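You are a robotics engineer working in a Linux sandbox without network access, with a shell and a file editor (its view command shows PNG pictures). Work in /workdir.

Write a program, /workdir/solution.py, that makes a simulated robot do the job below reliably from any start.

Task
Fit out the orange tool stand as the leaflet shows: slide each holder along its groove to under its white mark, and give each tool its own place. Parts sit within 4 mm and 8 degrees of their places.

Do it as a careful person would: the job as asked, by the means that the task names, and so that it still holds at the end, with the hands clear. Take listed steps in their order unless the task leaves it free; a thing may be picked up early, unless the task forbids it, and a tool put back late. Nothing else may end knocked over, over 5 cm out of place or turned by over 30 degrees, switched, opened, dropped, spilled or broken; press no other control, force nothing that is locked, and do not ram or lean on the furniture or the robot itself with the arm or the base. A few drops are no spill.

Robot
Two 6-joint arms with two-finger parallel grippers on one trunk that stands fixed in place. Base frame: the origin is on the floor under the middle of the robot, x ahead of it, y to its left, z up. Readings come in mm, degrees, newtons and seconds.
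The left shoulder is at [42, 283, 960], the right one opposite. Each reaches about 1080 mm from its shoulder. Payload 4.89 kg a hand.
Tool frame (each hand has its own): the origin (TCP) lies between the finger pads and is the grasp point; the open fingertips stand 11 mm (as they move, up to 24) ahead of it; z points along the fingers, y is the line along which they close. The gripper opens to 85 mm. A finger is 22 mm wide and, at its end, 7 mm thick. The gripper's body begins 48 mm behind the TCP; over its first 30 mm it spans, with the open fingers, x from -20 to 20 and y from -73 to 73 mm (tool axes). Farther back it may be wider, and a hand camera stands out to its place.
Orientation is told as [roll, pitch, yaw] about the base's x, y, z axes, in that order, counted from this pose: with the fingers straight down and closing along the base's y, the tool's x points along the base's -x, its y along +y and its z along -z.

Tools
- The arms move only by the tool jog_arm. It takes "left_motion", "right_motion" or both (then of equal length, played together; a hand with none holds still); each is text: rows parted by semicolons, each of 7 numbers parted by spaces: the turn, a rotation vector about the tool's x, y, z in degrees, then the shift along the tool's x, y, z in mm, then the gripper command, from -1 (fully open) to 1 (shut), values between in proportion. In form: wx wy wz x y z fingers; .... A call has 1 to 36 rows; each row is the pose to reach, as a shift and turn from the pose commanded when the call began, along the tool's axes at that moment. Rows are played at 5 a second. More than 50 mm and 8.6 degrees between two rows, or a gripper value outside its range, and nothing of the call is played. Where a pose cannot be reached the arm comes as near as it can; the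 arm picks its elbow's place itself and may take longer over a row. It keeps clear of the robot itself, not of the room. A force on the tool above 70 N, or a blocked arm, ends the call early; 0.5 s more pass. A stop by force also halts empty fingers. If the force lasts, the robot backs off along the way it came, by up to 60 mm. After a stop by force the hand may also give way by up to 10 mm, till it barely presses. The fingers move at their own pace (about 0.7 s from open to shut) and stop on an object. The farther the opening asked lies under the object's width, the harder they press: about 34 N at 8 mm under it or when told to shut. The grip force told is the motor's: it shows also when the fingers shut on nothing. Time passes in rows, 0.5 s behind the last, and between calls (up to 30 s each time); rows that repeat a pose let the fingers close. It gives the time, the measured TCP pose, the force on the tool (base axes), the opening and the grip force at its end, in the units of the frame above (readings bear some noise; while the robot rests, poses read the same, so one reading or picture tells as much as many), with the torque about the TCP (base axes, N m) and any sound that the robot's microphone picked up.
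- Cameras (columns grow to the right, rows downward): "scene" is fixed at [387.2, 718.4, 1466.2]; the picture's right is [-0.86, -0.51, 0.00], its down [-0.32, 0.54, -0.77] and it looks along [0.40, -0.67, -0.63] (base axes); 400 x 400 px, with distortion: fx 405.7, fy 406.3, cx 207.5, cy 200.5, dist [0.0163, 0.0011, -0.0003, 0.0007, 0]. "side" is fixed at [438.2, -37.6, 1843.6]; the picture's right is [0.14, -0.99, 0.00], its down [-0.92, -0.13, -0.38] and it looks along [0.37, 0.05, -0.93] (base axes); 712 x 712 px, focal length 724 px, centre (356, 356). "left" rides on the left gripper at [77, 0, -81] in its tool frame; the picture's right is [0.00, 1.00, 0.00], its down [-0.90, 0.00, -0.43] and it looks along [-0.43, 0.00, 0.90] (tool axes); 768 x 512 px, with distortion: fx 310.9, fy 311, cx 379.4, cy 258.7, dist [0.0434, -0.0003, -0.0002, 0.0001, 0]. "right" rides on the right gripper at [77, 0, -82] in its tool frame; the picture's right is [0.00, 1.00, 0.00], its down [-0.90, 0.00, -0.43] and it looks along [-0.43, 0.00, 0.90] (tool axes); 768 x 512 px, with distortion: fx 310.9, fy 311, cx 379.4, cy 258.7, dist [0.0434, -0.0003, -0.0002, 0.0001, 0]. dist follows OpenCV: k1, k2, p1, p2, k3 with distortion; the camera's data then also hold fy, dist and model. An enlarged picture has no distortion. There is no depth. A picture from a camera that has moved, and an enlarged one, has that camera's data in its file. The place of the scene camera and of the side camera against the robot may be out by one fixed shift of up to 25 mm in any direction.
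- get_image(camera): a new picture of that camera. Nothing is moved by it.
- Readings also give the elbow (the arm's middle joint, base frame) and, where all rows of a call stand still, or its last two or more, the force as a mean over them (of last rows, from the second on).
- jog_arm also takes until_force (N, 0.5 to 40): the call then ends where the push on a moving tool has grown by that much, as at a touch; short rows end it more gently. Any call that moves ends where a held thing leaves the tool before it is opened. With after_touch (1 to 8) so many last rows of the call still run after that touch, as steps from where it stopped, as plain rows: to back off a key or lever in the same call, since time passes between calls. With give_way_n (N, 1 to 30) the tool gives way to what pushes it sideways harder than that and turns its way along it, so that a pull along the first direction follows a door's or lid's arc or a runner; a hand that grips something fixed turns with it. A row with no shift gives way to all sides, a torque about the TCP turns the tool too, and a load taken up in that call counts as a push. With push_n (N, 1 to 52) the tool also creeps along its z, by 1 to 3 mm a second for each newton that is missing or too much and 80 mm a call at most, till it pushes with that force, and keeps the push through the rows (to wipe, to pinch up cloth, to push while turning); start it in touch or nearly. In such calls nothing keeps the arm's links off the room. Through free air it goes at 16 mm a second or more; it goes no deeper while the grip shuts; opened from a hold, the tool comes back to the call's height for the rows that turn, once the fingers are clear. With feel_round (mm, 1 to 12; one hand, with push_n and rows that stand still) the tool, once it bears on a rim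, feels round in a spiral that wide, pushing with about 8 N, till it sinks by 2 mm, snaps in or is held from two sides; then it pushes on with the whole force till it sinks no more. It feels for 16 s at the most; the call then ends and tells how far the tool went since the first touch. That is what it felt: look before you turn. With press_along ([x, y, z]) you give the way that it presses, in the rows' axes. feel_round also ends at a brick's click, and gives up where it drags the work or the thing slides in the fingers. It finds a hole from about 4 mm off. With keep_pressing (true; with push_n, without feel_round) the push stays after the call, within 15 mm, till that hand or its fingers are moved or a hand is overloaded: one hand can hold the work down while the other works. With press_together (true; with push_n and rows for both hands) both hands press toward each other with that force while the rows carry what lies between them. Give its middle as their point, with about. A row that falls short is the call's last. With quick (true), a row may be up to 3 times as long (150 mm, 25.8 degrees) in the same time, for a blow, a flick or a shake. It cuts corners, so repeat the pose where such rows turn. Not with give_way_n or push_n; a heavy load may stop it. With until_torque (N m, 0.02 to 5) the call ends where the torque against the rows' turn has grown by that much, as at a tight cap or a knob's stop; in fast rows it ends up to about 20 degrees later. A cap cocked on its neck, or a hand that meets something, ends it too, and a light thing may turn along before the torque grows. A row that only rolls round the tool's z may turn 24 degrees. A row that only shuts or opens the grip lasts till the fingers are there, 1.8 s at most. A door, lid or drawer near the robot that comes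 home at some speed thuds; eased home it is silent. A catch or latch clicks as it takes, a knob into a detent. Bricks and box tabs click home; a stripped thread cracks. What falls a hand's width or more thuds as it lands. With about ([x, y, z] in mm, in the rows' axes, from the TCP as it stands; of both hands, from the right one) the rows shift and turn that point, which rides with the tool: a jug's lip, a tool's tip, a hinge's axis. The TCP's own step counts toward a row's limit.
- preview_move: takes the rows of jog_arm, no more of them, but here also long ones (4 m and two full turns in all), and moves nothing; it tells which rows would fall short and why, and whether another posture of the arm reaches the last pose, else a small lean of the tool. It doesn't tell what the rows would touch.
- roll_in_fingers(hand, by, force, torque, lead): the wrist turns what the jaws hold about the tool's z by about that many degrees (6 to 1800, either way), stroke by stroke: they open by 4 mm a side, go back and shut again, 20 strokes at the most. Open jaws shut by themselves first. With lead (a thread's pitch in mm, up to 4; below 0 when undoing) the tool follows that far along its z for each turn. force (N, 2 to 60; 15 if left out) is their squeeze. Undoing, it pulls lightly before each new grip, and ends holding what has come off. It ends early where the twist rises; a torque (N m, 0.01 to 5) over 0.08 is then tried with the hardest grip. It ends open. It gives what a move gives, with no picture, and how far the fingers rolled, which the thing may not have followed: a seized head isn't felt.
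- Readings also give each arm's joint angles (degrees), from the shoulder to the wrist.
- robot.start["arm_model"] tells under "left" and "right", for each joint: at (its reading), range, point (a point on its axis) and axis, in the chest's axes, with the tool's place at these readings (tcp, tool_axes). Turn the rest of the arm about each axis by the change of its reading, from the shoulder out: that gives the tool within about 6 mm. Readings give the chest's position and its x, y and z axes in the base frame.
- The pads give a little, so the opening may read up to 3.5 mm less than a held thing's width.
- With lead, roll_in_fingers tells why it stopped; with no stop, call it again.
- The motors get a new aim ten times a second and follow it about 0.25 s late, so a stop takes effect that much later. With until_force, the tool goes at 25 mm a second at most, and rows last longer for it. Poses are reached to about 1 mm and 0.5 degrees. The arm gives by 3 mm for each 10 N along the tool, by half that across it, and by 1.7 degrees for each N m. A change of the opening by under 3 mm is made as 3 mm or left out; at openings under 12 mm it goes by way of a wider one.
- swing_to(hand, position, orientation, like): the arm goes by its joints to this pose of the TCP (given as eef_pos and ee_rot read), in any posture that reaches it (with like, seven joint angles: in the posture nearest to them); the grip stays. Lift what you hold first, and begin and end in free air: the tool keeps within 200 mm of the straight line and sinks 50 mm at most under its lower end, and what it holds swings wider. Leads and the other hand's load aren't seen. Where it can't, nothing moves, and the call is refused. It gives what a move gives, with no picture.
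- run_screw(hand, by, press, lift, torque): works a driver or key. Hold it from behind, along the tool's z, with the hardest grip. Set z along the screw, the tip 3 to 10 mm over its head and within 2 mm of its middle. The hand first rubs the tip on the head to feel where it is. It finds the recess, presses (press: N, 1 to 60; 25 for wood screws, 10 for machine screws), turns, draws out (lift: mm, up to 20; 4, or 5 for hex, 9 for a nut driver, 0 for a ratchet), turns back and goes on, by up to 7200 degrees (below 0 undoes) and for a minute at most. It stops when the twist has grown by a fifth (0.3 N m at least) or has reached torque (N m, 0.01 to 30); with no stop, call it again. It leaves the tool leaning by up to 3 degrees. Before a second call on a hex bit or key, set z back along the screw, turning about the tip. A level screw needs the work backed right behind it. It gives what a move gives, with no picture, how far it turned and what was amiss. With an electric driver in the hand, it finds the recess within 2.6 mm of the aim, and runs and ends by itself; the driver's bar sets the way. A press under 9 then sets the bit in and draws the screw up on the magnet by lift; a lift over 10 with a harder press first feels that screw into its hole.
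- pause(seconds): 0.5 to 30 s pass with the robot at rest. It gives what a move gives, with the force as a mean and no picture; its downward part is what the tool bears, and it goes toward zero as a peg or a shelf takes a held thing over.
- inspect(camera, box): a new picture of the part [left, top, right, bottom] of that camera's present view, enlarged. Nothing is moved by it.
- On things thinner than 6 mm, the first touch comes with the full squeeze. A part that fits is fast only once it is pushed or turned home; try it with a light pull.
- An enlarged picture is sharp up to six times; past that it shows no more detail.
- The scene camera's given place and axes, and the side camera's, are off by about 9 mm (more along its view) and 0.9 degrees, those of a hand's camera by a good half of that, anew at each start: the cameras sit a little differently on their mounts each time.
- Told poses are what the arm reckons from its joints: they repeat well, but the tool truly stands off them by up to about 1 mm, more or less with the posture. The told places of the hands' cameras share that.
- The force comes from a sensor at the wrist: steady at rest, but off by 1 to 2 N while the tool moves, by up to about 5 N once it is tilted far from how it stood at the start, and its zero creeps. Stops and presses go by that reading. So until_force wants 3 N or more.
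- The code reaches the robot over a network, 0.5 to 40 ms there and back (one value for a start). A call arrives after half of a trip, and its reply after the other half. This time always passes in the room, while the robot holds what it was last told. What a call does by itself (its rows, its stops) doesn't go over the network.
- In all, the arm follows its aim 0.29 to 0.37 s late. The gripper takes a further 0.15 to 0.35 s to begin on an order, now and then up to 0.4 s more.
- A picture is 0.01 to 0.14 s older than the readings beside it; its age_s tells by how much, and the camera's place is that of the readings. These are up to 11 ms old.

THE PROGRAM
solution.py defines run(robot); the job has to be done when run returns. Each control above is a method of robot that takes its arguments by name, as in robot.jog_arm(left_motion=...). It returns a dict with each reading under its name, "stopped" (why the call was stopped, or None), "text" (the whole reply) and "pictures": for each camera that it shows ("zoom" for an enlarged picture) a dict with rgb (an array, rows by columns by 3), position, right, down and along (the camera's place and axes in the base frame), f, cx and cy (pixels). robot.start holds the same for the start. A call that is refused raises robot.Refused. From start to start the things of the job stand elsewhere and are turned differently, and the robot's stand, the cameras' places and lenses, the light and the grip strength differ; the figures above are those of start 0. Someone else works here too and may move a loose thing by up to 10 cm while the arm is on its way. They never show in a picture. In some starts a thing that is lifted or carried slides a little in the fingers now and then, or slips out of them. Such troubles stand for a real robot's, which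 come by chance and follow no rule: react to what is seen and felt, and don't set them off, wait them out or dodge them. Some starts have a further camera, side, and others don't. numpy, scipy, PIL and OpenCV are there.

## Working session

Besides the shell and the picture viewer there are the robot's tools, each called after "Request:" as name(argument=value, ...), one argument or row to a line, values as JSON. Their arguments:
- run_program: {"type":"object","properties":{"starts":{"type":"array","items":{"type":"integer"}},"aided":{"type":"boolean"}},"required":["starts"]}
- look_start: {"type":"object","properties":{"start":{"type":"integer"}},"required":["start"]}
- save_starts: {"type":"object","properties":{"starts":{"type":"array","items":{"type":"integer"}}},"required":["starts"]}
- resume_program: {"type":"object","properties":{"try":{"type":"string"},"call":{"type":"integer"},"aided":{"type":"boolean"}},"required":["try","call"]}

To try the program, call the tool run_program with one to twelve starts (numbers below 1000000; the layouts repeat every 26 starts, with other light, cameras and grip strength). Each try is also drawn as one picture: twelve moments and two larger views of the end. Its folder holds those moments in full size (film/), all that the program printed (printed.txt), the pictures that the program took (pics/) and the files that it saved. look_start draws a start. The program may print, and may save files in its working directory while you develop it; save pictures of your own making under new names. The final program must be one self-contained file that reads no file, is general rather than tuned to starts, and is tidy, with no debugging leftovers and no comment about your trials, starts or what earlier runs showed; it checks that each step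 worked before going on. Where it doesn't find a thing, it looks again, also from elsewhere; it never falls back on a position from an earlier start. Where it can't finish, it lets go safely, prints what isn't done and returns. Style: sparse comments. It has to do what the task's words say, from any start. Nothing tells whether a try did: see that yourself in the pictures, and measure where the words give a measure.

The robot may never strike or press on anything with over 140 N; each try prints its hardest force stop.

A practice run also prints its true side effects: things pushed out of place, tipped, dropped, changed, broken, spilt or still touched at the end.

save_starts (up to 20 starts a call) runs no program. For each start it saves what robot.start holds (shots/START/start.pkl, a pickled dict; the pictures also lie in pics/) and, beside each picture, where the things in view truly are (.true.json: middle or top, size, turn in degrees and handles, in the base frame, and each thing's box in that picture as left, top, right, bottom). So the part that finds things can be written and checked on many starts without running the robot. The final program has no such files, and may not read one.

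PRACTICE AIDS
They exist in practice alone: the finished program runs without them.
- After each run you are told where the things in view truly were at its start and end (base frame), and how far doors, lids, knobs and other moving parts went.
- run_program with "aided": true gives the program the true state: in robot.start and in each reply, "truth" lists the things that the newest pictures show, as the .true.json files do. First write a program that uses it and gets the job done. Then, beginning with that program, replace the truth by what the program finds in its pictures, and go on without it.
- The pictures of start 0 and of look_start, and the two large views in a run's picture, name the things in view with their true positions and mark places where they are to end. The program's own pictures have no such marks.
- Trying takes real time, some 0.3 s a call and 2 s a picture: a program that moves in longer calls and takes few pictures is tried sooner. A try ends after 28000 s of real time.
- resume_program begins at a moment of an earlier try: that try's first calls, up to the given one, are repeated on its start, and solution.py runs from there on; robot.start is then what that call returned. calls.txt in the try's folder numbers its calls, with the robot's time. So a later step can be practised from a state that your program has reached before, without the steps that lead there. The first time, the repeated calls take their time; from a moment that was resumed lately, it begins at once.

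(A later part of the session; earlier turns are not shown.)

```bash
cd /workdir && cat src/h_shop.py src/i_plan.py
```

```text
# ---------------------------------------------------------------- looking

LIKELY = 0.29
SLIPS = twists(np.array([*itertools.product([0], (-12, 0, 12), [0], (-6, 0, 6), [0], (-3, 4, 11)),
                         *itertools.product((-8, 0, 8), [0], (-8, 0, 8), [0], [0], [0])], float))


def past_board(eyes, points):
    """Which lines of sight the board hides, all in the stand's frame."""
    hidden = False
    for x in 0, 18:
        a, b = eyes - x * EX, points - x * EX
        cross = a + (b - a) * (a[..., :1] / ((a - b)[..., :1] + 1e-9))
        hidden |= (a[..., 0] * b[..., 0] < 0) & (np.abs(cross[..., 1]) < BOARD_END + 8) & (cross[..., 2] < BOARD_TOP + 8)
    return hidden


class Workshop:
    """What is known of the bench, and how to learn more by looking."""

    def __init__(self, robot):
        self.rng = np.random.default_rng(1)
        self.left, self.right = self.arms = [Arm(robot, hand, self.rng) for hand in HANDS]
        self.left.other, self.right.other = self.right, self.left
        self.fixed = {name: Body(name, shape) for name, shape in furniture().items()}
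        self.board = self.fixed["board"]
        self.parts = {name: Part(name, model) for kind, model in models().items()
                      for name in (("inner peg", "outer peg") if kind == "peg" else (kind,))}
        self.unexplored = Body("unexplored bench", plain(box((-282, 411), (-451, 960), (0, 115))))

    def bodies(self, *but):
        everything = [*self.fixed.values(), *self.parts.values(), self.unexplored]
        return [body for body in everything if body.T is not None and body not in but]

    def park(self, arm):
        if not arm.parked:
            arm.travel(arm.rest, self.bodies())

    def roomy(self, arm, q, opening):
        return gaps(arm.balls(q[None], opening), self.bodies()).min() > 7

    def go(self, arm, q, opening=None):
        """Parks the other arm and travels to q; a load stays over the bench. Empty fingers take on the opening."""
        def over_bench(places):
            return np.all(apply(inv(self.board.T), places)[:, :2] > BENCH_LOW + 20, axis=1)

        self.park(arm.other)
        if opening is not None and (opening < arm.asked or self.roomy(arm, arm.q, opening)):
            arm.asked = opening
        arm.travel(q, self.bodies(arm.load), over_bench if arm.load else None)
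        if opening is not None and arm.asked != opening:
            arm.grip(opening)

    def vantage(self, arms, points, need, distance, used=(), along=(0.2, 0, -1), spread=(0.5, 0.5, 0), count=4000):
        """The gain, arm and joint angles from which a camera sees the most of the points, from a new side."""
        rng = self.rng
        target = points[rng.choice(len(points), count, p=need / need.sum())]
        along = unit(rng.normal(along, spread, (count, 3))) @ self.board.T[:3, :3].T
        right = unit(np.cross(rng.normal(size=(count, 3)), along))
        eyes = target - along * distance * rng.uniform(0.85, 1.3, (count, 1))
        cameras = np.tile(np.eye(4), (count, 1, 1))
        cameras[:, :3] = np.stack([right, np.cross(along, right), along, eyes], axis=-1)
        cameras = cameras @ turn(EX, -12)
        options = []
        for arm in arms:
            q = joints(arm.hand, cameras @ inv(CAMERA))
            index = np.flatnonzero(~np.isnan(q[:, 0]))[:3000]
            local = apply(inv(cameras[index]), points)
            x, y = local[..., 0] / local[..., 2], local[..., 1] / local[..., 2]
            seen = (local[..., 2] > 0) & (np.abs(x) < 1.0) & (y > -0.68) & (y < 0.15)
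            seen &= ~past_board(apply(inv(self.board.T), eyes[index])[:, None], apply(inv(self.board.T), points))
            gain = (seen * worth(eyes[index, None] - points, distance)) @ need
            gain *= np.exp(-norm((q[index] - arm.q) * STRIDE) / 3000) * (1 - 0.5 * strain(q[index]))
            for view in used:
                gain *= np.clip(norm(eyes[index] - view.T[:3, 3]) / (0.5 * distance), 0.1, 1)
            options += [(g, arm, q[i]) for g, i in zip(gain, index) if g > 0]
        options.sort(key=lambda option: -option[0])
        for gain, arm, q in options[:300]:
            balls = arm.balls(q[None], WIDE_OPEN)
            if min(gaps(balls, self.bodies()).min(), arm.own_gap(balls, arm.other.rest)[0]) > 18:
                return gain, arm, q
        return 0, None, None

    def view_of(self, points, used, distance=220, arms=None, along=(0.2, 0, -1), spread=(0.5, 1, 0)):
        """A picture of the points from a new side, in a list that is empty if there is no such side."""
        points = np.atleast_2d(points)
        for scale in 1, 1.5, 2.2:
            _, arm, q = self.vantage(arms or self.arms, points, np.ones(len(points)), scale * distance, used, along,
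                                     scale * np.array(spread), 40000 // len(points))
            if arm:
                self.go(arm, q, WIDE_OPEN)
                return [arm.look()]
        return []

    def locate_stand(self):
        """Looks round from where the hands start, then has each of them look at the stand's face."""
        fixed = [fixed_view(picture) for name, picture in self.left.robot.start["pictures"].items() if name not in HANDS]
        homes, views = [shift(arm.T[:3, 3]) for arm in self.arms], []
        for yaw, pitch in (0, -35), (-40, -35), (40, -35), (-70, -20), (0, -15):
            for arm, home in zip(self.arms, homes):
                q = joints(arm.hand, home @ turn(EZ, yaw) @ turn(EY, pitch) @ FINGERS_DOWN)
                if arm.own_gap(arm.balls(q, WIDE_OPEN), arm.other.q)[0] > 0:
                    arm.travel(q[0], [])
                    views.append(arm.look())
            self.board.T = find_stand(fixed + views, self.rng)
            if self.board.T is not None and self.calibrate(views):
                break
        else:
            raise Trouble("the orange stand is not to be seen")
        self.unexplored.T = self.board.T
        self.choose_rests()
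        face = apply(self.board.T, [(-10, y, z) for y in (-BOARD_END, 0, BOARD_END) for z in (0, BOARD_TOP)])
        for arm in self.arms:
            views += self.view_of(face, (), 400, [arm], (1, 0, -0.8), (0, 0.5, 0.1))
        self.calibrate(views)
        return views

    def choose_rests(self):
        for arm in self.arms:
            rests = joints(arm.hand, [shift(400, y * arm.side, z) @ FINGERS_DOWN for y in (560, 480, 400) for z in (1170, 1260)])
            arm.rest = rests[np.argmax(gaps(arm.balls(rests, WIDE_OPEN) + (0, 0, 0, 25), self.bodies()).min(axis=1))]

    def calibrate(self, views):
        found = calibrate(views, self.board, self.fixed["feet"].shape, [arm.mount for arm in self.arms])
        for body in self.fixed.values():
            body.T = self.board.T
        return found

    def bench_points(self, spacing, centre=None, radius=np.inf):
        x, y = np.meshgrid(np.arange(BENCH_LOW[0] + 10, BENCH_HIGH[0], spacing), np.arange(BENCH_LOW[1] + 10, 560, spacing))
        points = np.c_[x.ravel(), y.ravel(), np.zeros(x.size)]
        points = apply(self.board.T, points[self.board.shape.distance(points + 15 * EZ) > 5])
        return points if centre is None else points[norm((points - centre)[:, :2]) < radius]

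    def search(self, views, centre=None, radius=np.inf):
        screens = [self.fixed[name] for name in ("board", "posts", "block", "clamp post", "shelf")]
        return Search(views, self.bench_points(4.5, centre, radius), self.bench_points(20), screens)

    def explore(self, arms, points, need, used, distance=300):
        """Takes a picture of the points that need it most, and lessens their need."""
        gain, arm, q = self.vantage(arms, points + 15 * EZ, need, distance, used)
        if gain < 0.004 * len(points):
            return []
        self.go(arm, q, WIDE_OPEN)
        view = arm.look()
        need *= 1 - 0.6 * worth(view.T[:3, 3] - points, distance) * view.shows(points + 15 * EZ, [self.board])
        return [view]

    def survey(self):
        """Finds the stand, then the parts."""
        views = self.locate_stand()
        points = self.bench_points(35)
        x, y = apply(inv(self.board.T), points)[:, :2].T
        need, close = np.where((x < 0) | (y > 0), 1.0, 0.5), []
        for _ in range(10):
            close += self.explore(self.arms, points, need, close)
        views += close
        self.calibrate(views)
        for looks in self.behind_board, self.fill_in, self.fill_in, self.fill_in, None:
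            search = self.search(views)
            for part in self.parts.values():
                if part.T is None:
                    score, T = search.find(part.model, self.bodies(self.unexplored))
                    part.T = T if score > LIKELY else None
            if looks is None or all(part.T is not None for part in self.parts.values()):
                break
            looks(views)
        self.unexplored.T = None

    def behind_board(self, views):
        """Adds pictures along the back of the board."""
        for y in 150, -150, 0:
            views += self.view_of(apply(self.board.T, (34, y, 40)), views, 260)

    def fill_in(self, views):
        """Adds pictures of what the others show least."""
        points = self.bench_points(35)
        need = np.exp(-3 * sum(worth(view.T[:3, 3] - points, 300) * view.shows(points + 15 * EZ, [self.board]) for view in views))
        for _ in range(2):
            views += self.explore(self.arms, points, need, views)

    def seek(self, part):
        """Looks for a part that is not where it was: first near there, then all over the bench."""
        views = []
        for centre, radius, looks in [(part.last_seen, 150, 3)] * (part.last_seen is not None) + [(None, np.inf, 10)]:
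            points = self.bench_points(30, centre, radius)
            need = np.ones(len(points))
            for k in range(looks if len(points) else 0):
                views += self.explore(self.arms, points, need, views)
                if k == 4:
                    self.behind_board(views)
                score, T = self.search(views, centre, radius).find(part.model, self.bodies(part), fallen=True)
                if score > LIKELY:
                    middle = apply(T, part.shape.middle)
                    closer = self.view_of(middle, views)
                    views += closer
                    score, T = self.search(views, middle, 60).find(part.model, self.bodies(part), fallen=True)
                    if score > LIKELY and self.search(closer or views, middle, 60).judge(part.model, T, self.bodies(part))[0] > LIKELY - 0.05:
                        part.T = T
                        return
        part.last_seen = None
        raise Stuck(f"the {part.name} is not to be found")

    def lose(self, part):
        part.last_seen, part.T, part.placed = part.middle, None, False

    def confirm(self, view, target):
        """Brings the loose parts in a view up to date. Raises Moved if the target or another one has been moved."""
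        changed = []
        for part in [part for part in self.bodies() if isinstance(part, Part) and not part.placed]:
            others, T, tilt = self.bodies(part), part.T, 0.5 if part.upright else 3
            if part is not target and norm(part.middle - view.T[:3, 3]) > 330:
                continue
            freedom = freedoms((tilt, tilt, 3), (3, 3, 0.4))
            fit = Fit([view], part.shape, T, freedom, others)
            if part is not target and (fit.seen < 40 or fit.agreement > 0.35):
                continue
            search = self.search([view], part.middle, 125)
            here = search.judge(part.model, fit.T, others)[0]
            score, elsewhere = search.find(part.model, others)
            rival = Fit([view], part.shape, elsewhere, freedom, others) if score > max(1.2 * here, LIKELY) else fit
            if rival.agreement > fit.agreement + 0.05:
                part.T = rival.T
            elif part is target and here < LIKELY - 0.08 and fit.agreement < 0.4:
                self.lose(part)
                raise Moved(f"the {part.name} is gone")
            elif part is target:
                part.T = fit.T
            if max(part.off(T)) > 6:
                changed.append(part.name)
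        if changed:
            raise Moved(f"the {changed[0]} has moved")

    def sight_load(self, arm, view):
        """Measures how the load sits in the fingers."""
        part, pads = arm.load, apply(inv(arm.hold), (fingertip(arm.opening) - 12) * EZ)
        freedom, others = freedoms((1.5, 6, 1.5), (4, 0.7, 4), arm.T), self.bodies(part)

        def fit(spreads, slip=np.eye(4)):
            return Fit([view], part.shape, arm.T @ slip @ arm.hold, freedom, others, spreads + (0.5, 0.3), pads)

        def merit(trial):
            return trial.agreement - 0.004 * sum(apart(trial.T @ shift(pads), arm.T @ arm.hold @ shift(pads)))

        best = max(fit((0.8,)), fit((2.5, 1)), key=merit)
        if merit(best) < 0.68:
            best = max(best, *(fit((1.8, 0.8), slip) for slip in SLIPS), key=merit)
        if best.agreement > 0.25:
            arm.hold = inv(arm.T) @ best.T
        elif arm.pick.width < THIN:
            raise Dropped(f"the {part.name} is not in the fingers")
        part.T = arm.T @ arm.hold

    def sight_board(self, view, near):
        """The board's pose as this picture shows it, the truest near a point."""
        fit = Fit([view], self.board.shape, self.board.T, freedoms((0.1, 0.1, 0.15), (1, 1, 1)), self.bodies(self.board),
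                  (1.5, 0.7, 0.4), apply(inv(self.board.T), near))
        return fit.T if fit.agreement > 0.4 else self.board.T

    def sight_holder(self, view, holder, near):
        """The pose of a hung holder as this picture shows it, or None. What is on the holder moves with it."""
        board, others = self.sight_board(view, near), self.bodies(holder, *holder.contents)
        y = (inv(self.board.T) @ holder.T)[1, 3]

        def fit(offset):
            contents = [Body(part.name, part.shape, shift(offset * board[:3, 1]) @ part.T) for part in holder.contents]
            return Fit([view], holder.shape, board @ hung(holder.name, y + offset),
                       freedoms((0.15, 0.4, 0.2), (0.3, 3, 0.3), board), others + contents, (2.5, 1, 0.5))

        best = fit(0)
        if best.agreement < 0.65 and best.seen > 30:
            best = max([best, *map(fit, range(-48, 49, 8))], key=lambda trial: trial.agreement + 0.05 * (trial is best))
        if best.agreement < 0.45 or best.seen < 30:
            return None
        holder.move(self.board.T @ hung(holder.name, (inv(board) @ best.T)[1, 3]))
        return best.T


# ---------------------------------------------------------------- choosing a grasp

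CLEAR, BACK, APART = 32.0, 60.0, 100.0


class Rating:
    """The cost of each of many ways for the tool, and the loose parts that block it. tools has a row for each
    station of the ways; at the last one the fingers open and draw back, by a length or a shift. carried are the load's
    gaps to the bodies."""

    def __init__(self, shop, arm, part, tools, closed, opened, back, carried=FAR, margin=4):
        self.bodies, stations, count = shop.bodies(part), len(tools), tools.shape[1]
        loose = np.array([isinstance(body, Part) and not body.placed and body.name != "disc" for body in self.bodies])
        back = np.c_[np.zeros((count, 3)), -back * tools[-1, :, :3, 2] if np.isscalar(back) else back]
        self.tools = np.concatenate([tools, [twists(share * back) @ tools[-1] for share in (0, 0.4, 1)]])
        q = np.hstack([joints(arm.hand, self.tools, bend).reshape(stations + 3, count, 6) for bend in (1, -1)])
        live = np.all(np.abs(np.diff(q, axis=0)) < 40, axis=(0, 2))
        gap, promise = np.tile(np.full((count, len(loose)), carried), (2, 1)), np.where(live, 0.0, -np.inf)
        for k in dict.fromkeys([stations, stations - 1, len(q) - 1, *range(len(q))]):
            index = np.flatnonzero(live)
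            balls = arm.balls(q[k, index], np.broadcast_to(closed if k < stations else opened, count)[index % count])
            balls[:, np.r_[:33, -9:0], 3] += margin
            gap[index] = np.minimum(gap[index], gaps(balls, self.bodies))
            least = gap[index][:, ~loose].min(axis=1)
            if k in (0, stations - 1, len(q) - 1):
                least = np.minimum(least, arm.own_gap(balls, arm.other.rest) + margin + 2)
            live[index] = least > 2
            promise[index] += np.minimum(least, 2) + 30 * live[index]
        blocked = (gap < 3) & loose
        tight = 3 * np.clip(1 - gap / [6 if body.name == "bench" else 14 for body in self.bodies], 0, 1) ** 2
        cost = tight.sum(axis=1) + 6 * blocked.sum(axis=1) + 3 * strain(q).max(axis=0) ** 2 + 3 * (q[0, :, 4] < 0)
        best = np.where(live, -1e4 + cost, -promise).reshape(2, count).argmin(axis=0) * count + np.arange(count)
        self.q, self.blocked, self.promise, self.cost = q[:, best], blocked[best], promise[best], np.where(live, cost, np.inf)[best]

    def blockers(self, index):
        return [body for body, blocked in zip(self.bodies, self.blocked[index]) if blocked]


def lifts(T):
    return np.array([shift(0, 0, z) @ T for z in (50, 25, 0)])


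class Options:
    """The best way to use each of a part's grasps along a path, among the part's symmetries."""

    def __init__(self, shop, arm, part, path, back, carried=FAR, wanted=True, blindness=None):
        T, width, _ = part.model.grasps
        self.wanted = np.flatnonzero((width > THIN) & wanted)
        self.count = len(part.model.symmetries)
        self.hands = (part.model.symmetries @ T[self.wanted, None]).reshape(-1, 4, 4)
        width = np.repeat(width[self.wanted], self.count)
        self.rating = Rating(shop, arm, part, path[:, None] @ self.hands, width, width + SPARE, back, carried)
        if blindness:
            self.rating.cost += blindness(self.rating.tools[1] @ CAMERA)
        self.cost, self.clear_cost = np.full((2, len(T)), np.inf)
        self.cost[self.wanted] = self.rating.cost.reshape(-1, self.count).min(axis=1)
        self.clear_cost[self.wanted] = np.where(self.rating.blocked.any(axis=1), np.inf, self.rating.cost).reshape(-1, self.count).min(axis=1)

    def best(self, grasp):
        first = np.searchsorted(self.wanted, grasp) * self.count
        return first + np.argmin(self.rating.cost[first:first + self.count])


class Pick:
    """How an arm takes a part: hand is the tool's pose in the part's frame, hold the part's in the tool's once the
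    fingers have shut, back the shift from which it comes, away the poses that lift the part out."""

    def __init__(self, arm, part, cost, hand, hold, width, ratings):
        self.arm, self.part, self.cost, self.hand, self.hold, self.width = arm, part, cost, hand, hold, width
        rating, index = ratings[0]
        self.ready = min(width + SPARE, WIDE_OPEN)
        way = inv(rating.tools[-3, index]) @ rating.tools[:, index]
        self.start, self.back, self.away = rating.q[-1, index], way[-1, :3, 3], way[-5::-1]
        self.blockers = list(dict.fromkeys(body for rating, index in ratings for body in rating.blockers(index)))
        self.q = np.vstack([rating.q[:, index] for rating, index in ratings])

    @property
    def swept(self):
        """The balls that must stay clear."""
        return self.arm.balls(self.q, self.width + SPARE, moved(self.hold, self.part.model.balls)).reshape(-1, 4)


def cheapest(picks):
    return min(picks, key=lambda pick: pick.cost, default=None)


def direct_pick(shop, part, T, places, tried=()):
    """The best grasp of a part lying at T that also suits its place, given each arm's options there."""
    grasps, width, own = part.model.grasps
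    picks = []
    for arm, place in zip(shop.arms, places):
        pick = Options(shop, arm, part, lifts(T), BACK, wanted=place.cost < np.inf)
        cost = own + pick.cost + place.cost + 0.3 * arm.parked + shunned(tried, arm, grasps)
        k = np.argmin(cost)
        if cost[k] < np.inf:
            i = pick.best(k)
            ratings = [(pick.rating, i), (place.rating, place.best(k))]
            picks.append(Pick(arm, part, cost[k], pick.hands[i], inv(pick.hands[i]), width[k], ratings))
    return cheapest(picks)


def best_place(shop, part, places):
    """The best way to hold a part at its place, as a pick that stands for no more than that."""
    _, width, own = part.model.grasps
    arm, place = min(zip(shop.arms, places), key=lambda pair: np.min(own + pair[1].cost))
    k = np.argmin(own + place.cost)
    i = place.best(k)
    return Pick(arm, part, own[k] + place.cost[k], place.hands[i], inv(place.hands[i]), width[k], [(place.rating, i)])


def shunned(tried, arm, hands):
    """A cost for the tool poses that are turned much like those of picks that were tried before."""
    return sum(1.5 * (np.einsum("sij,nij->ns", (pick.part.model.symmetries @ pick.hand)[:, :3, :3], hands[:, :3, :3])
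                      .max(axis=1) > 2.9) for pick in tried if pick.arm is arm)


def any_pick(shop, part, tried=()):
    """The best grasp by which a part can be taken from where it is and set down again. If need be it is skewed,
    or off to one side so that the fingers draw the part in as they shut."""
    model, rng, picks = part.model, shop.rng, []
    (grasps, width, _), own = model.grasps, model.lifting_costs
    limit = np.array([24, 10, 24, 5, 28, 3, 1.0])

    def refine(arm, k, spin, skew):
        """Rates grasps with rows of a twist and a share of straight up in the way back. Returns variants of the best."""
        side = np.minimum(np.abs(skew[:, 4]), (WIDE_OPEN - 8 - width[k]) / 2)
        opened = np.minimum(width[k] + SPARE + 1.8 * side, WIDE_OPEN)
        skewed = np.c_[skew[:, :4], np.sign(skew[:, 4]) * side, skew[:, 5] + fingertip(width[k]) - fingertip(width[k] + 2 * side)]
        square = model.symmetries[spin] @ grasps[k]
        tools = part.T @ square @ twists(skewed)
        keep = np.flatnonzero(tools[:, 2, 2] < 0.05)
        keep = keep[reachable(arm.hand, tools[keep])][:2000]
        if not len(keep):
            return None
        k, spin, skew, side, opened, skewed, square, tools = (a[keep] for a in (k, spin, skew, side, opened, skewed, square, tools))
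        hands, held, up = inv(part.T) @ tools, square @ twists(skewed * (0, 1, 0, 1, 0, 1)), np.abs(skew[:, 6:])
        back = BACK * unit(up * EZ - (1 - up) * tools[:, :3, 2])
        fingers = moved(hands, gripper(opened))
        passing = [fingers[:, j::2] + share * np.c_[back @ part.T[:3, :3], 0 * k][:, None] for j, share in enumerate((0.2, 0.45))]
        fingers = np.concatenate([fingers, *passing, moved(held, gripper(width[k] + 4)[:, FINGER_BALLS:])], axis=1)
        scrape = np.maximum(0.5 - np.min(model.walls.distance(fingers[..., :3]) - fingers[..., 3], axis=1), 0)
        lifted = shift(0, 0, 20) @ tools
        rating = Rating(shop, arm, part, np.array([twists(np.c_[0 * back, back]) @ lifted, lifted, tools]), width[k], opened, back, margin=0)
        cost = rating.cost + own[k] + (norm(skew[:, :3] * (1, 0, 0.7)) / 8) ** 2 + side / 3 + up[:, 0] + shunned(tried, arm, hands)
        cost[scrape > 0] = np.inf
        order = np.lexsort((3 * scrape - rating.promise, cost))
        i = order[0]
        if cost[i] < np.inf:
            picks.append(Pick(arm, part, cost[i], hands[i], inv(held[i]), width[k[i]], [(rating, i)]))
            picks[-1].ready = opened[i]
        firsts = order[np.sort(np.unique((k * 100 + spin)[order], return_index=True)[1])]
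        order = np.tile(np.r_[order[:8], firsts[:16]], 30)
        change = limit * rng.normal(size=(len(order), 7)) * rng.choice([0, 0.04, 0.12, 0.4], (len(order), 1), p=[0.04, 0.32, 0.32, 0.32])
        return k[order], spin[order], np.clip(skew[order] + change, -limit, limit)

    count = 60000
    trials = {arm: (rng.integers(len(grasps), size=count), rng.integers(len(model.symmetries), size=count),
                    limit * rng.uniform(-1, 1, (count, 7)) * rng.choice([0, 0.3, 1], (count, 1))) for arm in shop.arms}
    for rounds in range(30):
        trials = {arm: refine(arm, *trial) for arm, trial in trials.items() if trial}
        if picks and cheapest(picks).cost < 3 + 1.5 * rounds:
            break
    return cheapest(picks)


def hand_gaps(hand, opening, hands, widths):
    """How far a hand that lets go and draws back keeps from each of other hands that come to take hold."""
    def swept(width):
        return np.concatenate([gripper(width + SPARE)[..., ::2, :], gripper(width)[..., 1::2, :],
                               moved(shift(0, 0, -40), gripper(width + SPARE)[..., 1::2, :])], axis=-2)

    mine = moved(hand, swept(opening))
    return np.array([(cdist(balls[:, :3], mine[:, :3]) - balls[:, 3:] - mine[:, 3]).min() for balls in moved(hands, swept(widths))])


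def handover(shop, giver, places):
    """Where the giver holds its load out, how the other arm takes it, and whether that suits the load's place.
    If it does not, it lets the giver take the load back in a way that does."""
    taker, part, rng = giver.other, giver.load, shop.rng
    grasps, width, own = part.model.grasps
    back, onward = (own + places[shop.arms.index(arm)].clear_cost for arm in (giver, taker))
    k = np.unique(np.r_[np.argsort(onward)[:100], rng.choice(np.flatnonzero(width > THIN), 500)])
    hands = part.model.symmetries[rng.integers(len(part.model.symmetries), size=len(k))] @ grasps[k]

    def crowding(hand, opening):
        gap = hand_gaps(hand, opening, hands, width[k])
        return np.where(gap > 5, 4 * np.clip(1 - gap / 30, 0, 1), np.inf)

    cost = np.min([onward[k]] + [own[k] + 20 + back[j] + crowding(grasps[j], width[j]) for j in np.argsort(back)[:24:4]], axis=0)
    cost += crowding(inv(giver.hold), giver.opening)
    if cost.min() == np.inf:
        raise Trouble(f"the {part.name} cannot be passed from hand to hand")
    chance = np.exp(-cost + cost.min())
    i = rng.choice(len(k), 40000, p=chance / chance.sum())
    T = shop.board.T @ twists(np.c_[Rotation.random(len(i), random_state=rng).as_rotvec(degrees=True),
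                                    rng.uniform((*BENCH_LOW + 50, 100), (0, 500, 400), (len(i), 3))])
    keep = np.flatnonzero(reachable(giver.hand, T @ inv(giver.hold)) & reachable(taker.hand, T @ hands[i]))[:1500]
    i, T = i[keep], T[keep]
    giving = Rating(shop, giver, part, (T @ inv(giver.hold))[None], giver.opening, giver.opening + SPARE, APART, margin=15,
                    carried=gaps(moved(T, part.model.balls + (0, 0, 0, 20)), shop.bodies(part)))
    taking = Rating(shop, taker, part, (T @ hands[i])[None], width[k[i]], width[k[i]] + SPARE, APART, margin=15)
    a, b = (arm.balls(rating.q[0], WIDE_OPEN)[:, np.r_[:33, -9:0]] for arm, rating in ((giver, giving), (taker, taking)))
    free = np.minimum(ball_gaps(a[:, :33], b), ball_gaps(a, b[:, :33])) > 60
    cost = cost[i] + giving.cost + taking.cost + T[:, 2, 3] / 100 + norm((giving.q[0] - giver.q) * STRIDE) / 1000
    cost = np.where(free & ~giving.blocked.any(axis=1) & ~taking.blocked.any(axis=1), cost, np.inf)
    if cost.min(initial=np.inf) == np.inf:
        raise Trouble(f"there is no room to pass the {part.name} from hand to hand")
    n = np.argmin(cost)
    return giving.q[0, n], Pick(taker, part, cost[n], hands[i[n]], inv(hands[i[n]]), width[k[i[n]]], [(taking, n)]), onward[k[i[n]]] < np.inf
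```

```bash
cd /workdir && cat src/j_job.py
```

```text
# ---------------------------------------------------------------- the steps of the leaflet

class Step:
    """A part, its support, its place in the support's frame and the poses in that frame that lead there."""

    def __init__(self, part, support, place, way):
        self.part, self.support, self.place, self.way = part, support, place, np.array(way)
        self.tried, self.trouble = [], None

    @property
    def goal(self):
        return self.support.T @ self.place

    @property
    def path(self):
        return self.support.T @ self.way

    def carried(self, shop):
        bodies = shop.bodies(self.part)
        gap = gaps(moved(self.path, self.part.model.balls), bodies).min(axis=0)
        return np.where([body is self.support for body in bodies], FAR, gap)

    def options(self, shop):
        return [Options(shop, arm, self.part, self.path, CLEAR, self.carried(shop), blindness=self.blindness) for arm in shop.arms]

    def blindness(self, cameras):
        """A cost for cameras that look at the work from behind the board's face."""
        return np.clip(apply(inv(self.support.T), cameras[:, :3, 3])[:, 0] / 4 + 2, 0, 10)

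    def sight(self, shop, arm):
        """Looks at the load and its support. Returns what gives the tool's pose for the part's in the support's frame."""
        view = arm.look()
        shop.sight_load(arm, view)
        support, hand = self.sight_support(shop, view), inv(arm.hold)
        return lambda local: support @ local @ hand

    def error(self):
        """How far the part's middle is from its place, in the support's axes."""
        return apply(inv(self.support.T), self.part.middle) - apply(self.place, self.part.shape.middle)

    def correction(self):
        """The point of the part to push, the way to push it and the fingers' opening, if it needs that."""
        return None


class Hang(Step):
    """A holder enters its groove at one end of the board, tipped back a little, which gives it the most play.
    If it can only be held for so far, it is pushed for the rest."""

    def __init__(self, part, board, side, tongue_width, flank, held_for=np.inf):
        mark, self.groove = MARKS[part.name]
        self.side, self.flank, self.mouth = side, np.array(flank, float), side * (BOARD_END + tongue_width / 2)
        self.length = abs(self.mouth - mark)
        self.depth = min(held_for, self.length)
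        way = [shift(-35, 0, 20) @ self.entered(-10), self.entered(-10)]
        way += [self.entered(d) for d in np.linspace(0, self.depth, int(self.depth / 40) + 2)]
        super().__init__(part, board, hung(part.name, mark), way)

    def entered(self, depth):
        return shift(-0.9, self.mouth - self.side * depth, self.groove + 1.3) @ turn(EY, 3) @ shift(0, 0, -NECK)

    def sight_support(self, shop, view):
        return shop.sight_board(view, self.part.middle)

    def deliver(self, shop, arm):
        along = -self.side * self.support.T[:3, 1]
        arm.line(self.sight(shop, arm)(self.entered(-10)), 8, until_force=6)
        for x, z in (0, 0), (0, 0), (0, 3), (0, -3), (-2, 0):
            tool = self.sight(shop, arm)
            arm.reach(tool(shift(x, 0, z) @ self.entered(-4)))
            arm.feel(along)
            if self.progress(arm, tool) > 12 and self.runs_true(shop, arm):
                tool, depth = self.sight(shop, arm), self.held_depth(shop, arm)
                for _ in range(4):
                    if abs(depth - self.progress(arm, tool)) > 1:
                        arm.line(shift((depth - self.progress(arm, tool)) * along) @ arm.aim, 5, until_force=12)
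                if self.progress(arm, tool) > 30:
                    return
            arm.line(shift((-10 - self.progress(arm, tool)) * along) @ arm.aim, 5)
        arm.line(tool(self.way[0]))
        raise Trouble(f"the {self.part.name} does not enter its groove")

    def held_depth(self, shop, arm):
        """How far the hand goes with the holder: as far as it is free to."""
        depths = np.linspace(self.depth, self.length, 9)
        paths = self.support.T @ np.array([[self.entered(d) for d in row] for row in np.linspace(self.depth, depths, 6)])
        rating = Rating(shop, arm, self.part, paths @ inv(arm.hold), arm.opening, arm.opening + SPARE, CLEAR)
        free = (rating.cost < rating.cost[0] + 2) & ~rating.blocked.any(axis=1) & (rating.q[0, :, 4] * arm.q[4] > 0)
        return depths[free].max(initial=self.depth)

    def progress(self, arm, tool):
        return -self.side * (arm.T[:3, 3] - tool(self.entered(0))[:3, 3]) @ self.support.T[:3, 1]

    def runs_true(self, shop, arm):
        """Whether the held holder lies level and in line with its groove."""
        self.sight(shop, arm)
        local = inv(self.support.T) @ self.part.T
        x, _, z = apply(local, (0, 0, NECK))
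        return abs(x + 1) < 4.5 and abs(z - self.groove - 1) < 6 and abs(local[2, 1]) < 0.15

    def find(self, shop, view):
        return shop.sight_holder(view, self.part, self.part.middle) is not None

    def correction(self):
        miss = self.error()[1]
        if abs(miss) > 1.8:
            return self.flank * (1, np.sign(miss), 1), -miss * self.support.T[:3, 1], 0


class Stow(Step):
    """A part goes on a holder."""

    def __init__(self, part, holder, place, way):
        super().__init__(part, holder, place, way)
        holder.tenants.append(part)

    def sight_support(self, shop, view):
        T = shop.sight_holder(view, self.support, self.part.middle)
        return shop.sight_board(view, self.part.middle) @ inv(shop.board.T) @ self.support.T if T is None else T

    def find(self, shop, view):
        support = self.sight_support(shop, view)
        starts = [inv(self.support.T) @ self.part.T, self.place]
        fits = [Fit([view], self.part.shape, support @ start, self.freedom, shop.bodies(self.part)) for start in starts]
        fit = max(fits, key=lambda fit: fit.agreement)
        if fit.agreement > 0.4 and fit.seen > 25:
            self.part.T = self.support.T @ inv(support) @ fit.T
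            return True


class Lower(Stow):
    """A part goes straight down into its holder, by so far, until it is felt to stand."""

    freedom = freedoms((1, 1, 1.5), (0.7, 0.7, 0.4))

    def __init__(self, part, holder, place, depth):
        self.depth = depth
        super().__init__(part, holder, place, [shift(0, 0, z) @ place for z in np.linspace(depth + 14, 0, 4)])

    def deliver(self, shop, arm):
        for x, y in (0, 0), (0, 0), (2, 0), (-2, 0), (0, 2), (0, -2):
            tool = self.sight(shop, arm)
            arm.reach(tool(shift(x, y, self.depth + 6) @ self.place))
            if arm.line(tool(shift(x, y, self.depth - 8) @ self.place), 1.5, until_force=3):
                arm.line(tool(shift(0, 0, 4) @ self.place), 5, until_force=5)
                free = arm.line(tool(shift(0, 0, -6) @ self.place), 1, until_force=3)
                if not free and (arm.T[:3, 3] - tool(self.place)[:3, 3])[2] < 4:
                    return
            arm.line(tool(self.way[0]), 15)
        raise Trouble(f"the {self.part.name} does not go in")


class Loop(Stow):
    """A ring goes over a peg. If it has to be let go early, it is pushed for the rest."""

    freedom = freedoms((1, 2.5, 2.5), (2.5, 0.7, 0.7))

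    def __init__(self, part, peg, bore, middle, let_go):
        def at(x, drop=0):
            return shift(x, 0, PEG_HEIGHT - drop) @ turn(EY, -90)

        way = [at(-95), at(-67), at(let_go), at(let_go, bore - 6)]
        super().__init__(part, peg, at(middle, bore - 7), way)

    def deliver(self, shop, arm):
        tool = self.sight(shop, arm)
        arm.reach(tool(self.way[0]))
        for local in self.way[1:-1]:
            if not arm.line(tool(local), 4, until_force=4):
                arm.line(tool(self.way[0]))
                raise Trouble(f"the {self.part.name} catches on its peg")
        arm.line(tool(self.way[-1]), 2, until_force=3)

    def correction(self):
        miss = self.error()[0]
        if miss < -2:
            front = -self.support.T[:3, 0] * self.part.shape.high[2] + 10 * EZ
            return front @ self.part.T[:3, :3], -miss * self.support.T[:3, 0], 40


def leaflet(parts, board):
    """The leaflet's panels, each with its steps."""
    def in_rack(rack, names, level, depths):
        return [Lower(parts[name], parts[rack], shift(HOLE_DEPTH, y, level), depth)
                for name, y, depth in zip(names, (-HOLE_PITCH, 0, HOLE_PITCH), depths)]

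    return [[Hang(parts["pocket"], board, -1, 50, (-20, 31, 16))],
            [Lower(parts["cork block"], parts["pocket"], shift(-22.8, 0, 37.6), 28)],
            [Hang(parts["walnut rack"], board, 1, 70, (-20, 56, 14), 55)],
            in_rack("walnut rack", ("gold centre", "black centre", "silver centre"), 27.7 - 40, (40, 40, 40)),
            [Hang(parts["beech rack"], board, 1, 70, (-20, 56, 11), 55)],
            in_rack("beech rack", ("blue tool", "green tool", "red tool"), 21.7, (85, 75, 60)),
            [Hang(parts[peg], board, -1, 34, (-20, 6.5, PEG_HEIGHT)) for peg in ("inner peg", "outer peg")],
            [Loop(parts["tape"], parts["outer peg"], 25, -18.2, -18.2), Loop(parts["disc"], parts["inner peg"], 13, -12.2, -42)]]


# ---------------------------------------------------------------- the job

class Fitter(Workshop):
    def __init__(self, robot):
        super().__init__(robot)
        self.panels = leaflet(self.parts, self.board)
        self.step_of = {step.part: step for step in self.steps}
        self.lanes = Body("lanes", plain(box((-95, 70), (-325, 325), (0, 300)), box((0, 400), (-260, 260), (0, 300))))

    @property
    def steps(self):
        return sum(self.panels, [])

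    def arrange(self, panel):
        """Fills a rack from its other end if the hands get at it much better that way."""
        costs = []
        for _ in range(2):
            panel.reverse()
            costs.append(0)
            for step in panel:
                with self.turn_of(step):
                    costs[-1] += min(np.min(step.part.model.lifting_costs + place.cost) for place in step.options(self))
        if costs[0] + 3 < costs[1]:
            panel.reverse()

    @contextlib.contextmanager
    def turn_of(self, step):
        """Plans as if the steps before this one were done."""
        earlier = [(s, s.part.T) for s in self.steps[:self.steps.index(step)] if not s.part.placed]
        for s, _ in earlier:
            s.part.T, s.part.placed = s.goal, True
        try:
            yield
        finally:
            for s, T in earlier:
                s.part.T, s.part.placed = T, False

    def take(self, pick):
        arm = pick.arm
        try:
            self.go(arm, pick.start, WIDE_OPEN if self.roomy(arm, pick.start, WIDE_OPEN) else pick.ready)
            self.confirm(arm.look(), pick.part)
            self.grasp(pick)
        except Trouble as trouble:
            if not isinstance(trouble, Moved):
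                self.step_of[pick.part].tried.append(pick)
            raise

    def grasp(self, pick):
        arm, part = pick.arm, pick.part
        grasp, arm.asked = part.T @ pick.hand, pick.ready
        arm.line(grasp @ shift(pick.back))
        arm.reach(grasp @ shift(0.7 * pick.back))
        arm.line(grasp, 5, until_force=6)
        if apart(arm.T, grasp)[0] < 3.5:
            arm.grip(pick.width - 11)
            if pick.width - 6 < arm.opening < pick.width + 4:
                arm.load, arm.hold, arm.pick = part, pick.hold, pick
                for away in pick.away:
                    arm.line(grasp @ away, 12)
                return
            arm.grip(pick.ready)
        arm.line(grasp @ shift(pick.back), 15)
        raise Trouble(f"the fingers missed the {part.name}")

    def let_go(self, arm, back=CLEAR):
        part, arm.load = arm.load, None
        part.T = arm.T @ arm.hold
        arm.grip(arm.opening + SPARE)
        arm.line(arm.aim @ shift(0, 0, -back), back / 3)

    def free_spot(self, arm, swept=np.zeros((0, 4))):
        """A free spot of the bench for the load, best one from which it can be taken to its place: the load's pose
        there, the joint angles above it and whether it is such a one. None if there is no spot."""
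        part, step, count = arm.load, self.step_of[arm.load], 6000
        self.sight_load(arm, arm.look())
        self.lanes.T = self.board.T
        with self.turn_of(step):
            places = step.options(self)
        for rest in sorted(part.model.rests, key=lambda rest: angle(rest[2, :3], part.model.rests[0][2, :3])):
            low, high = BENCH_LOW + part.shape.radius + 12, (120, 500)
            spots = np.c_[np.zeros((count, 2)), self.rng.uniform(-180, 180, count), self.rng.uniform(low, high, (count, 2)), np.zeros(count)]
            spots = self.board.T @ twists(spots) @ rest @ part.model.symmetries[self.rng.integers(len(part.model.symmetries), size=count)]
            spots = spots[~np.isnan(joints(arm.hand, spots @ inv(arm.hold))[:, 0])][:1500]
            balls = moved(spots, part.model.balls[::1 + len(part.model.balls) // 40] + (0, 0, 0, 25))
            room = gaps(balls, self.bodies(part, self.fixed["bench"]) + [self.lanes]).min(axis=1) + 25
            centres = apply(spots, [part.shape.middle])
            low = swept[swept[:, 2] - swept[:, 3] < self.board.T[2, 3] + 100]
            room = np.minimum(room, np.min(norm(centres - low[:, :3]) - low[:, 3], axis=1, initial=200) - part.shape.radius + 5)
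            spots, room = spots[room > 10], room[room > 10]
            rating = Rating(self, arm, part, lifts(spots) @ inv(arm.hold), arm.opening, arm.opening + SPARE, CLEAR)
            cost = rating.cost + 3 * (1 - room / 55) ** 2 + 20 * rating.blocked.any(axis=1)
            best = []
            for i in np.argsort(cost + self.rng.uniform(0, 1, len(cost)))[:24]:
                if cost[i] < 20:
                    with self.turn_of(step):
                        onward = direct_pick(self, part, spots[i], places)
                    best.append((onward is None, cost[i] + (onward.cost if onward else 0), i))
            if best:
                useless, _, i = min(best)
                return spots[i], rating.q[0, i], not useless

    def set_down(self, arm, spot):
        if spot is None:
            raise Trouble(f"there is no room to put the {arm.load.name} down")
        part, (T, above, _) = arm.load, spot
        self.go(arm, above)
        self.sight_load(arm, arm.look())
        seat = T @ inv(arm.hold)
        arm.line(shift(0, 0, 7) @ seat, 5, until_force=5)
        arm.line(shift(0, 0, -2) @ seat, 0.6, until_force=3)
        self.let_go(arm)
        part.T = T

    def hand_over(self, giver, places):
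        """Passes the load to the other hand, and back if need be. Returns the arm that holds it as its place needs."""
        for _ in range(3):
            q, pick, suits = handover(self, giver, places)
            self.go(giver, q)
            self.sight_load(giver, giver.look())
            pick.arm.asked = pick.ready
            pick.arm.travel(pick.start, self.bodies())
            self.grasp(pick)
            self.let_go(giver, APART)
            self.park(giver)
            giver = pick.arm
            self.sight_load(giver, giver.look())
            if suits:
                break
        return giver

    def move_aside(self, part, swept, depth=0):
        pick = any_pick(self, part, self.step_of[part].tried)
        if pick is None or depth > 2:
            raise Stuck(f"the {part.name} is in the way")
        if pick.blockers:
            return self.move_aside(pick.blockers[0], np.vstack([swept, pick.swept]), depth + 1)
        self.take(pick)
        self.set_down(pick.arm, self.free_spot(pick.arm, swept))

    def fetch(self, step):
        """Takes the step's part in a way that suits its place, after moving it or what is in the way if need be."""
        choosy = True
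        for _ in range(8):
            for part in self.parts.values():
                if part.T is None and (part is step.part or part.last_seen is not None):
                    self.seek(part)
            places = step.options(self)
            if min(place.cost.min() for place in places) == np.inf:
                break
            direct = direct_pick(self, step.part, step.part.T, places, step.tried)
            best = best_place(self, step.part, places)
            if direct and choosy and direct.cost > best.cost + 9 + 6 * len(direct.blockers):
                direct = None
            pick = direct or any_pick(self, step.part, step.tried)
            if pick is None:
                raise Stuck(f"the {step.part.name} is out of reach")
            hindered = pick if direct or pick.blockers else best
            if hindered.blockers:
                self.move_aside(hindered.blockers[0], hindered.swept)
                continue
            self.take(pick)
            if direct:
                return pick.arm
            spot, choosy = self.free_spot(pick.arm), False
            if spot is None or not spot[-1]:
                return self.hand_over(pick.arm, places)
            self.set_down(pick.arm, spot)
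        raise Stuck(f"there is no way to take the {step.part.name} to its place")

    def bring(self, arm, step):
        """Carries the load to the start of its way."""
        hands = step.part.model.symmetries @ inv(arm.hold)
        rating = Rating(self, arm, step.part, step.path[:, None] @ hands, arm.opening, arm.opening + SPARE, CLEAR, step.carried(self))
        i = np.argmin(rating.cost)
        if rating.cost[i] == np.inf or rating.blocked[i].any():
            raise Trouble(f"the {step.part.name} is held the wrong way")
        arm.hold = inv(hands[i])
        self.go(arm, rating.q[0, i])

    def push(self, part, point, way, opening):
        """Pushes a point of a hung part along a way with the fingertips, or clears the room for that."""
        along, length = unit(way), norm(way)
        turns = np.array([swing(EZ, along) @ turn(EZ, spin) @ turn(EY, tilt)
                          for spin in range(0, 360, 10) for tilt in range(-100, 101, 10)])
        edge = 11 * np.clip(3 * turns[:, :3, 0] @ along, -1, 1)[:, None] * EX + fingertip(opening) * EZ
        turns[:, :3, 3] = apply(part.T, point) - 25 * along - np.einsum("nij,nj->ni", turns[:, :3, :3], edge)
        for _ in range(8):
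            balls = moved(inv(part.T) @ turns, gripper(opening))
            gap = part.shape.distance(balls[..., :3]) - balls[..., 3]
            turns[:, :3, 3] += gap.min(axis=1)[:, None] * along
        turns = turns[(gap[:, :FINGER_BALLS].min(axis=1) < 0.2) & (gap[:, FINGER_BALLS:].min(axis=1) > 2)]
        tools = np.array([shift(d * along) @ turns for d in np.linspace(-12, length, int(length / 40) + 2)])
        tools = np.concatenate([tools[:1] @ shift(0, 0, -CLEAR), tools])
        slant, choices = 1 - turns[:, :3, 2] @ along, []
        for arm in self.arms:
            rating = Rating(self, arm, part, tools, opening, opening, CLEAR)
            cost = rating.cost + 0.5 * arm.parked + (2 * slant + 20 * turns[:, 2, 1] ** 2 if opening else slant ** 2)
            choices.append((cost.min(), arm, rating, np.argmin(cost)))
        cost, arm, rating, i = min(choices, key=lambda choice: choice[0])
        if cost == np.inf:
            return
        if rating.blockers(i):
            return self.move_aside(rating.blockers(i)[0], arm.balls(rating.q[:, i], opening).reshape(-1, 4))
        self.go(arm, rating.q[0, i], opening)
        arm.reach(tools[1, i])
        arm.line(shift((length + 12) * along) @ arm.aim, 4, until_force=12)
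        gone = np.clip((arm.T[:3, 3] - turns[i, :3, 3]) @ along, 0, None)
        part.move(shift(gone * along) @ part.T)
        arm.line(shift(-6 * along) @ arm.aim)
        arm.line(arm.aim @ shift(0, 0, -CLEAR), 15)

    def faces(self, arm, step):
        """Whether the camera has a near view of the part, and one from the front unless it is far off its place."""
        camera = arm.T @ CAMERA
        x, y, z = apply(inv(camera), step.part.middle)
        sideways = abs(unit(step.part.middle - camera[:3, 3]) @ self.board.T[:3, 1])
        return z < 280 and abs(x) < 0.6 * z and -0.55 * z < y < 0.3 * z and (sideways < 0.55 or abs(step.error()[1]) > 10)

    def check(self, step):
        """Finds the part near where it was left on the stand, from more sides if need be."""
        part, views = step.part, []
        arm = next((arm for arm in self.arms if self.faces(arm, step)), None)
        for _ in range(3):
            if views or arm is None:
                _, arm, q = self.vantage(self.arms, part.middle[None], np.ones(1), 190, views, (1, 0, -0.9), (0, 0.2, 0.3))
                if arm is None:
                    break
                self.go(arm, q, WIDE_OPEN)
            if arm.asked < WIDE_OPEN and self.roomy(arm, arm.q, WIDE_OPEN):
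                arm.grip(WIDE_OPEN)
            views.append(arm.look())
            if step.find(self, views[-1]):
                return
        self.lose(part)
        raise Trouble(f"the {part.name} is not on the stand")

    def settle(self, step):
        """Checks a part on the stand and pushes it to its place if it is short of it."""
        self.check(step)
        for _ in range(4):
            if step.correction() is not None:
                self.push(step.part, *step.correction())
                self.check(step)
        distance, degrees = step.part.off(step.goal)
        if distance > 4 or degrees > 8:
            raise Trouble(f"the {step.part.name} is {distance:.0f} mm and {degrees:.0f} degrees off its place")

    def do(self, step):
        part = step.part
        if not part.placed:
            arm = self.fetch(step)
            step.tried.append(arm.pick)
            self.bring(arm, step)
            try:
                step.deliver(self, arm)
            except Dropped:
                part.T, arm.load = arm.T @ arm.hold, None
            if arm.load:
                self.let_go(arm)
            part.placed = True
        self.settle(step)

    def recover(self, trouble):
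        """Frees the hands after a trouble."""
        for arm in self.arms:
            for _ in range(2):
                try:
                    if arm.load and not isinstance(trouble, Dropped):
                        self.set_down(arm, self.free_spot(arm))
                except Trouble as further:
                    trouble = further
            if arm.load:
                part = arm.load
                if not isinstance(trouble, Dropped):
                    arm.line(shift(0, 0, -400) @ arm.aim, 5, until_force=4)
                    self.let_go(arm)
                part.T, arm.load = arm.T @ arm.hold, None
                self.lose(part)

    def work(self, step):
        """Tries a step until it is done or patience is used up."""
        patience = 6
        while patience > 0 and (step.support is self.board or step.support.placed):
            try:
                self.do(step)
                step.trouble = None
                return
            except Trouble as trouble:
                step.trouble, patience = trouble, patience - trouble.weight
                self.recover(trouble)
        step.trouble = step.trouble or f"the {step.support.name} is not up"

    def fit_out(self):
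        """Does the steps in their order, then goes over them once more to see that all still holds."""
        self.survey()
        for panel in self.panels:
            if len(panel) == 3:
                self.arrange(panel)
            for step in panel:
                self.work(step)
        for step in self.steps:
            self.work(step)
        for arm in self.arms:
            self.park(arm)
        for step in self.steps:
            if step.trouble:
                print(f"Not done: the {step.part.name}, because {step.trouble}.")


def run(robot):
    try:
        Fitter(robot).fit_out()
    except Trouble as trouble:
        print(f"The stand is not fitted out, because {trouble}.")
```

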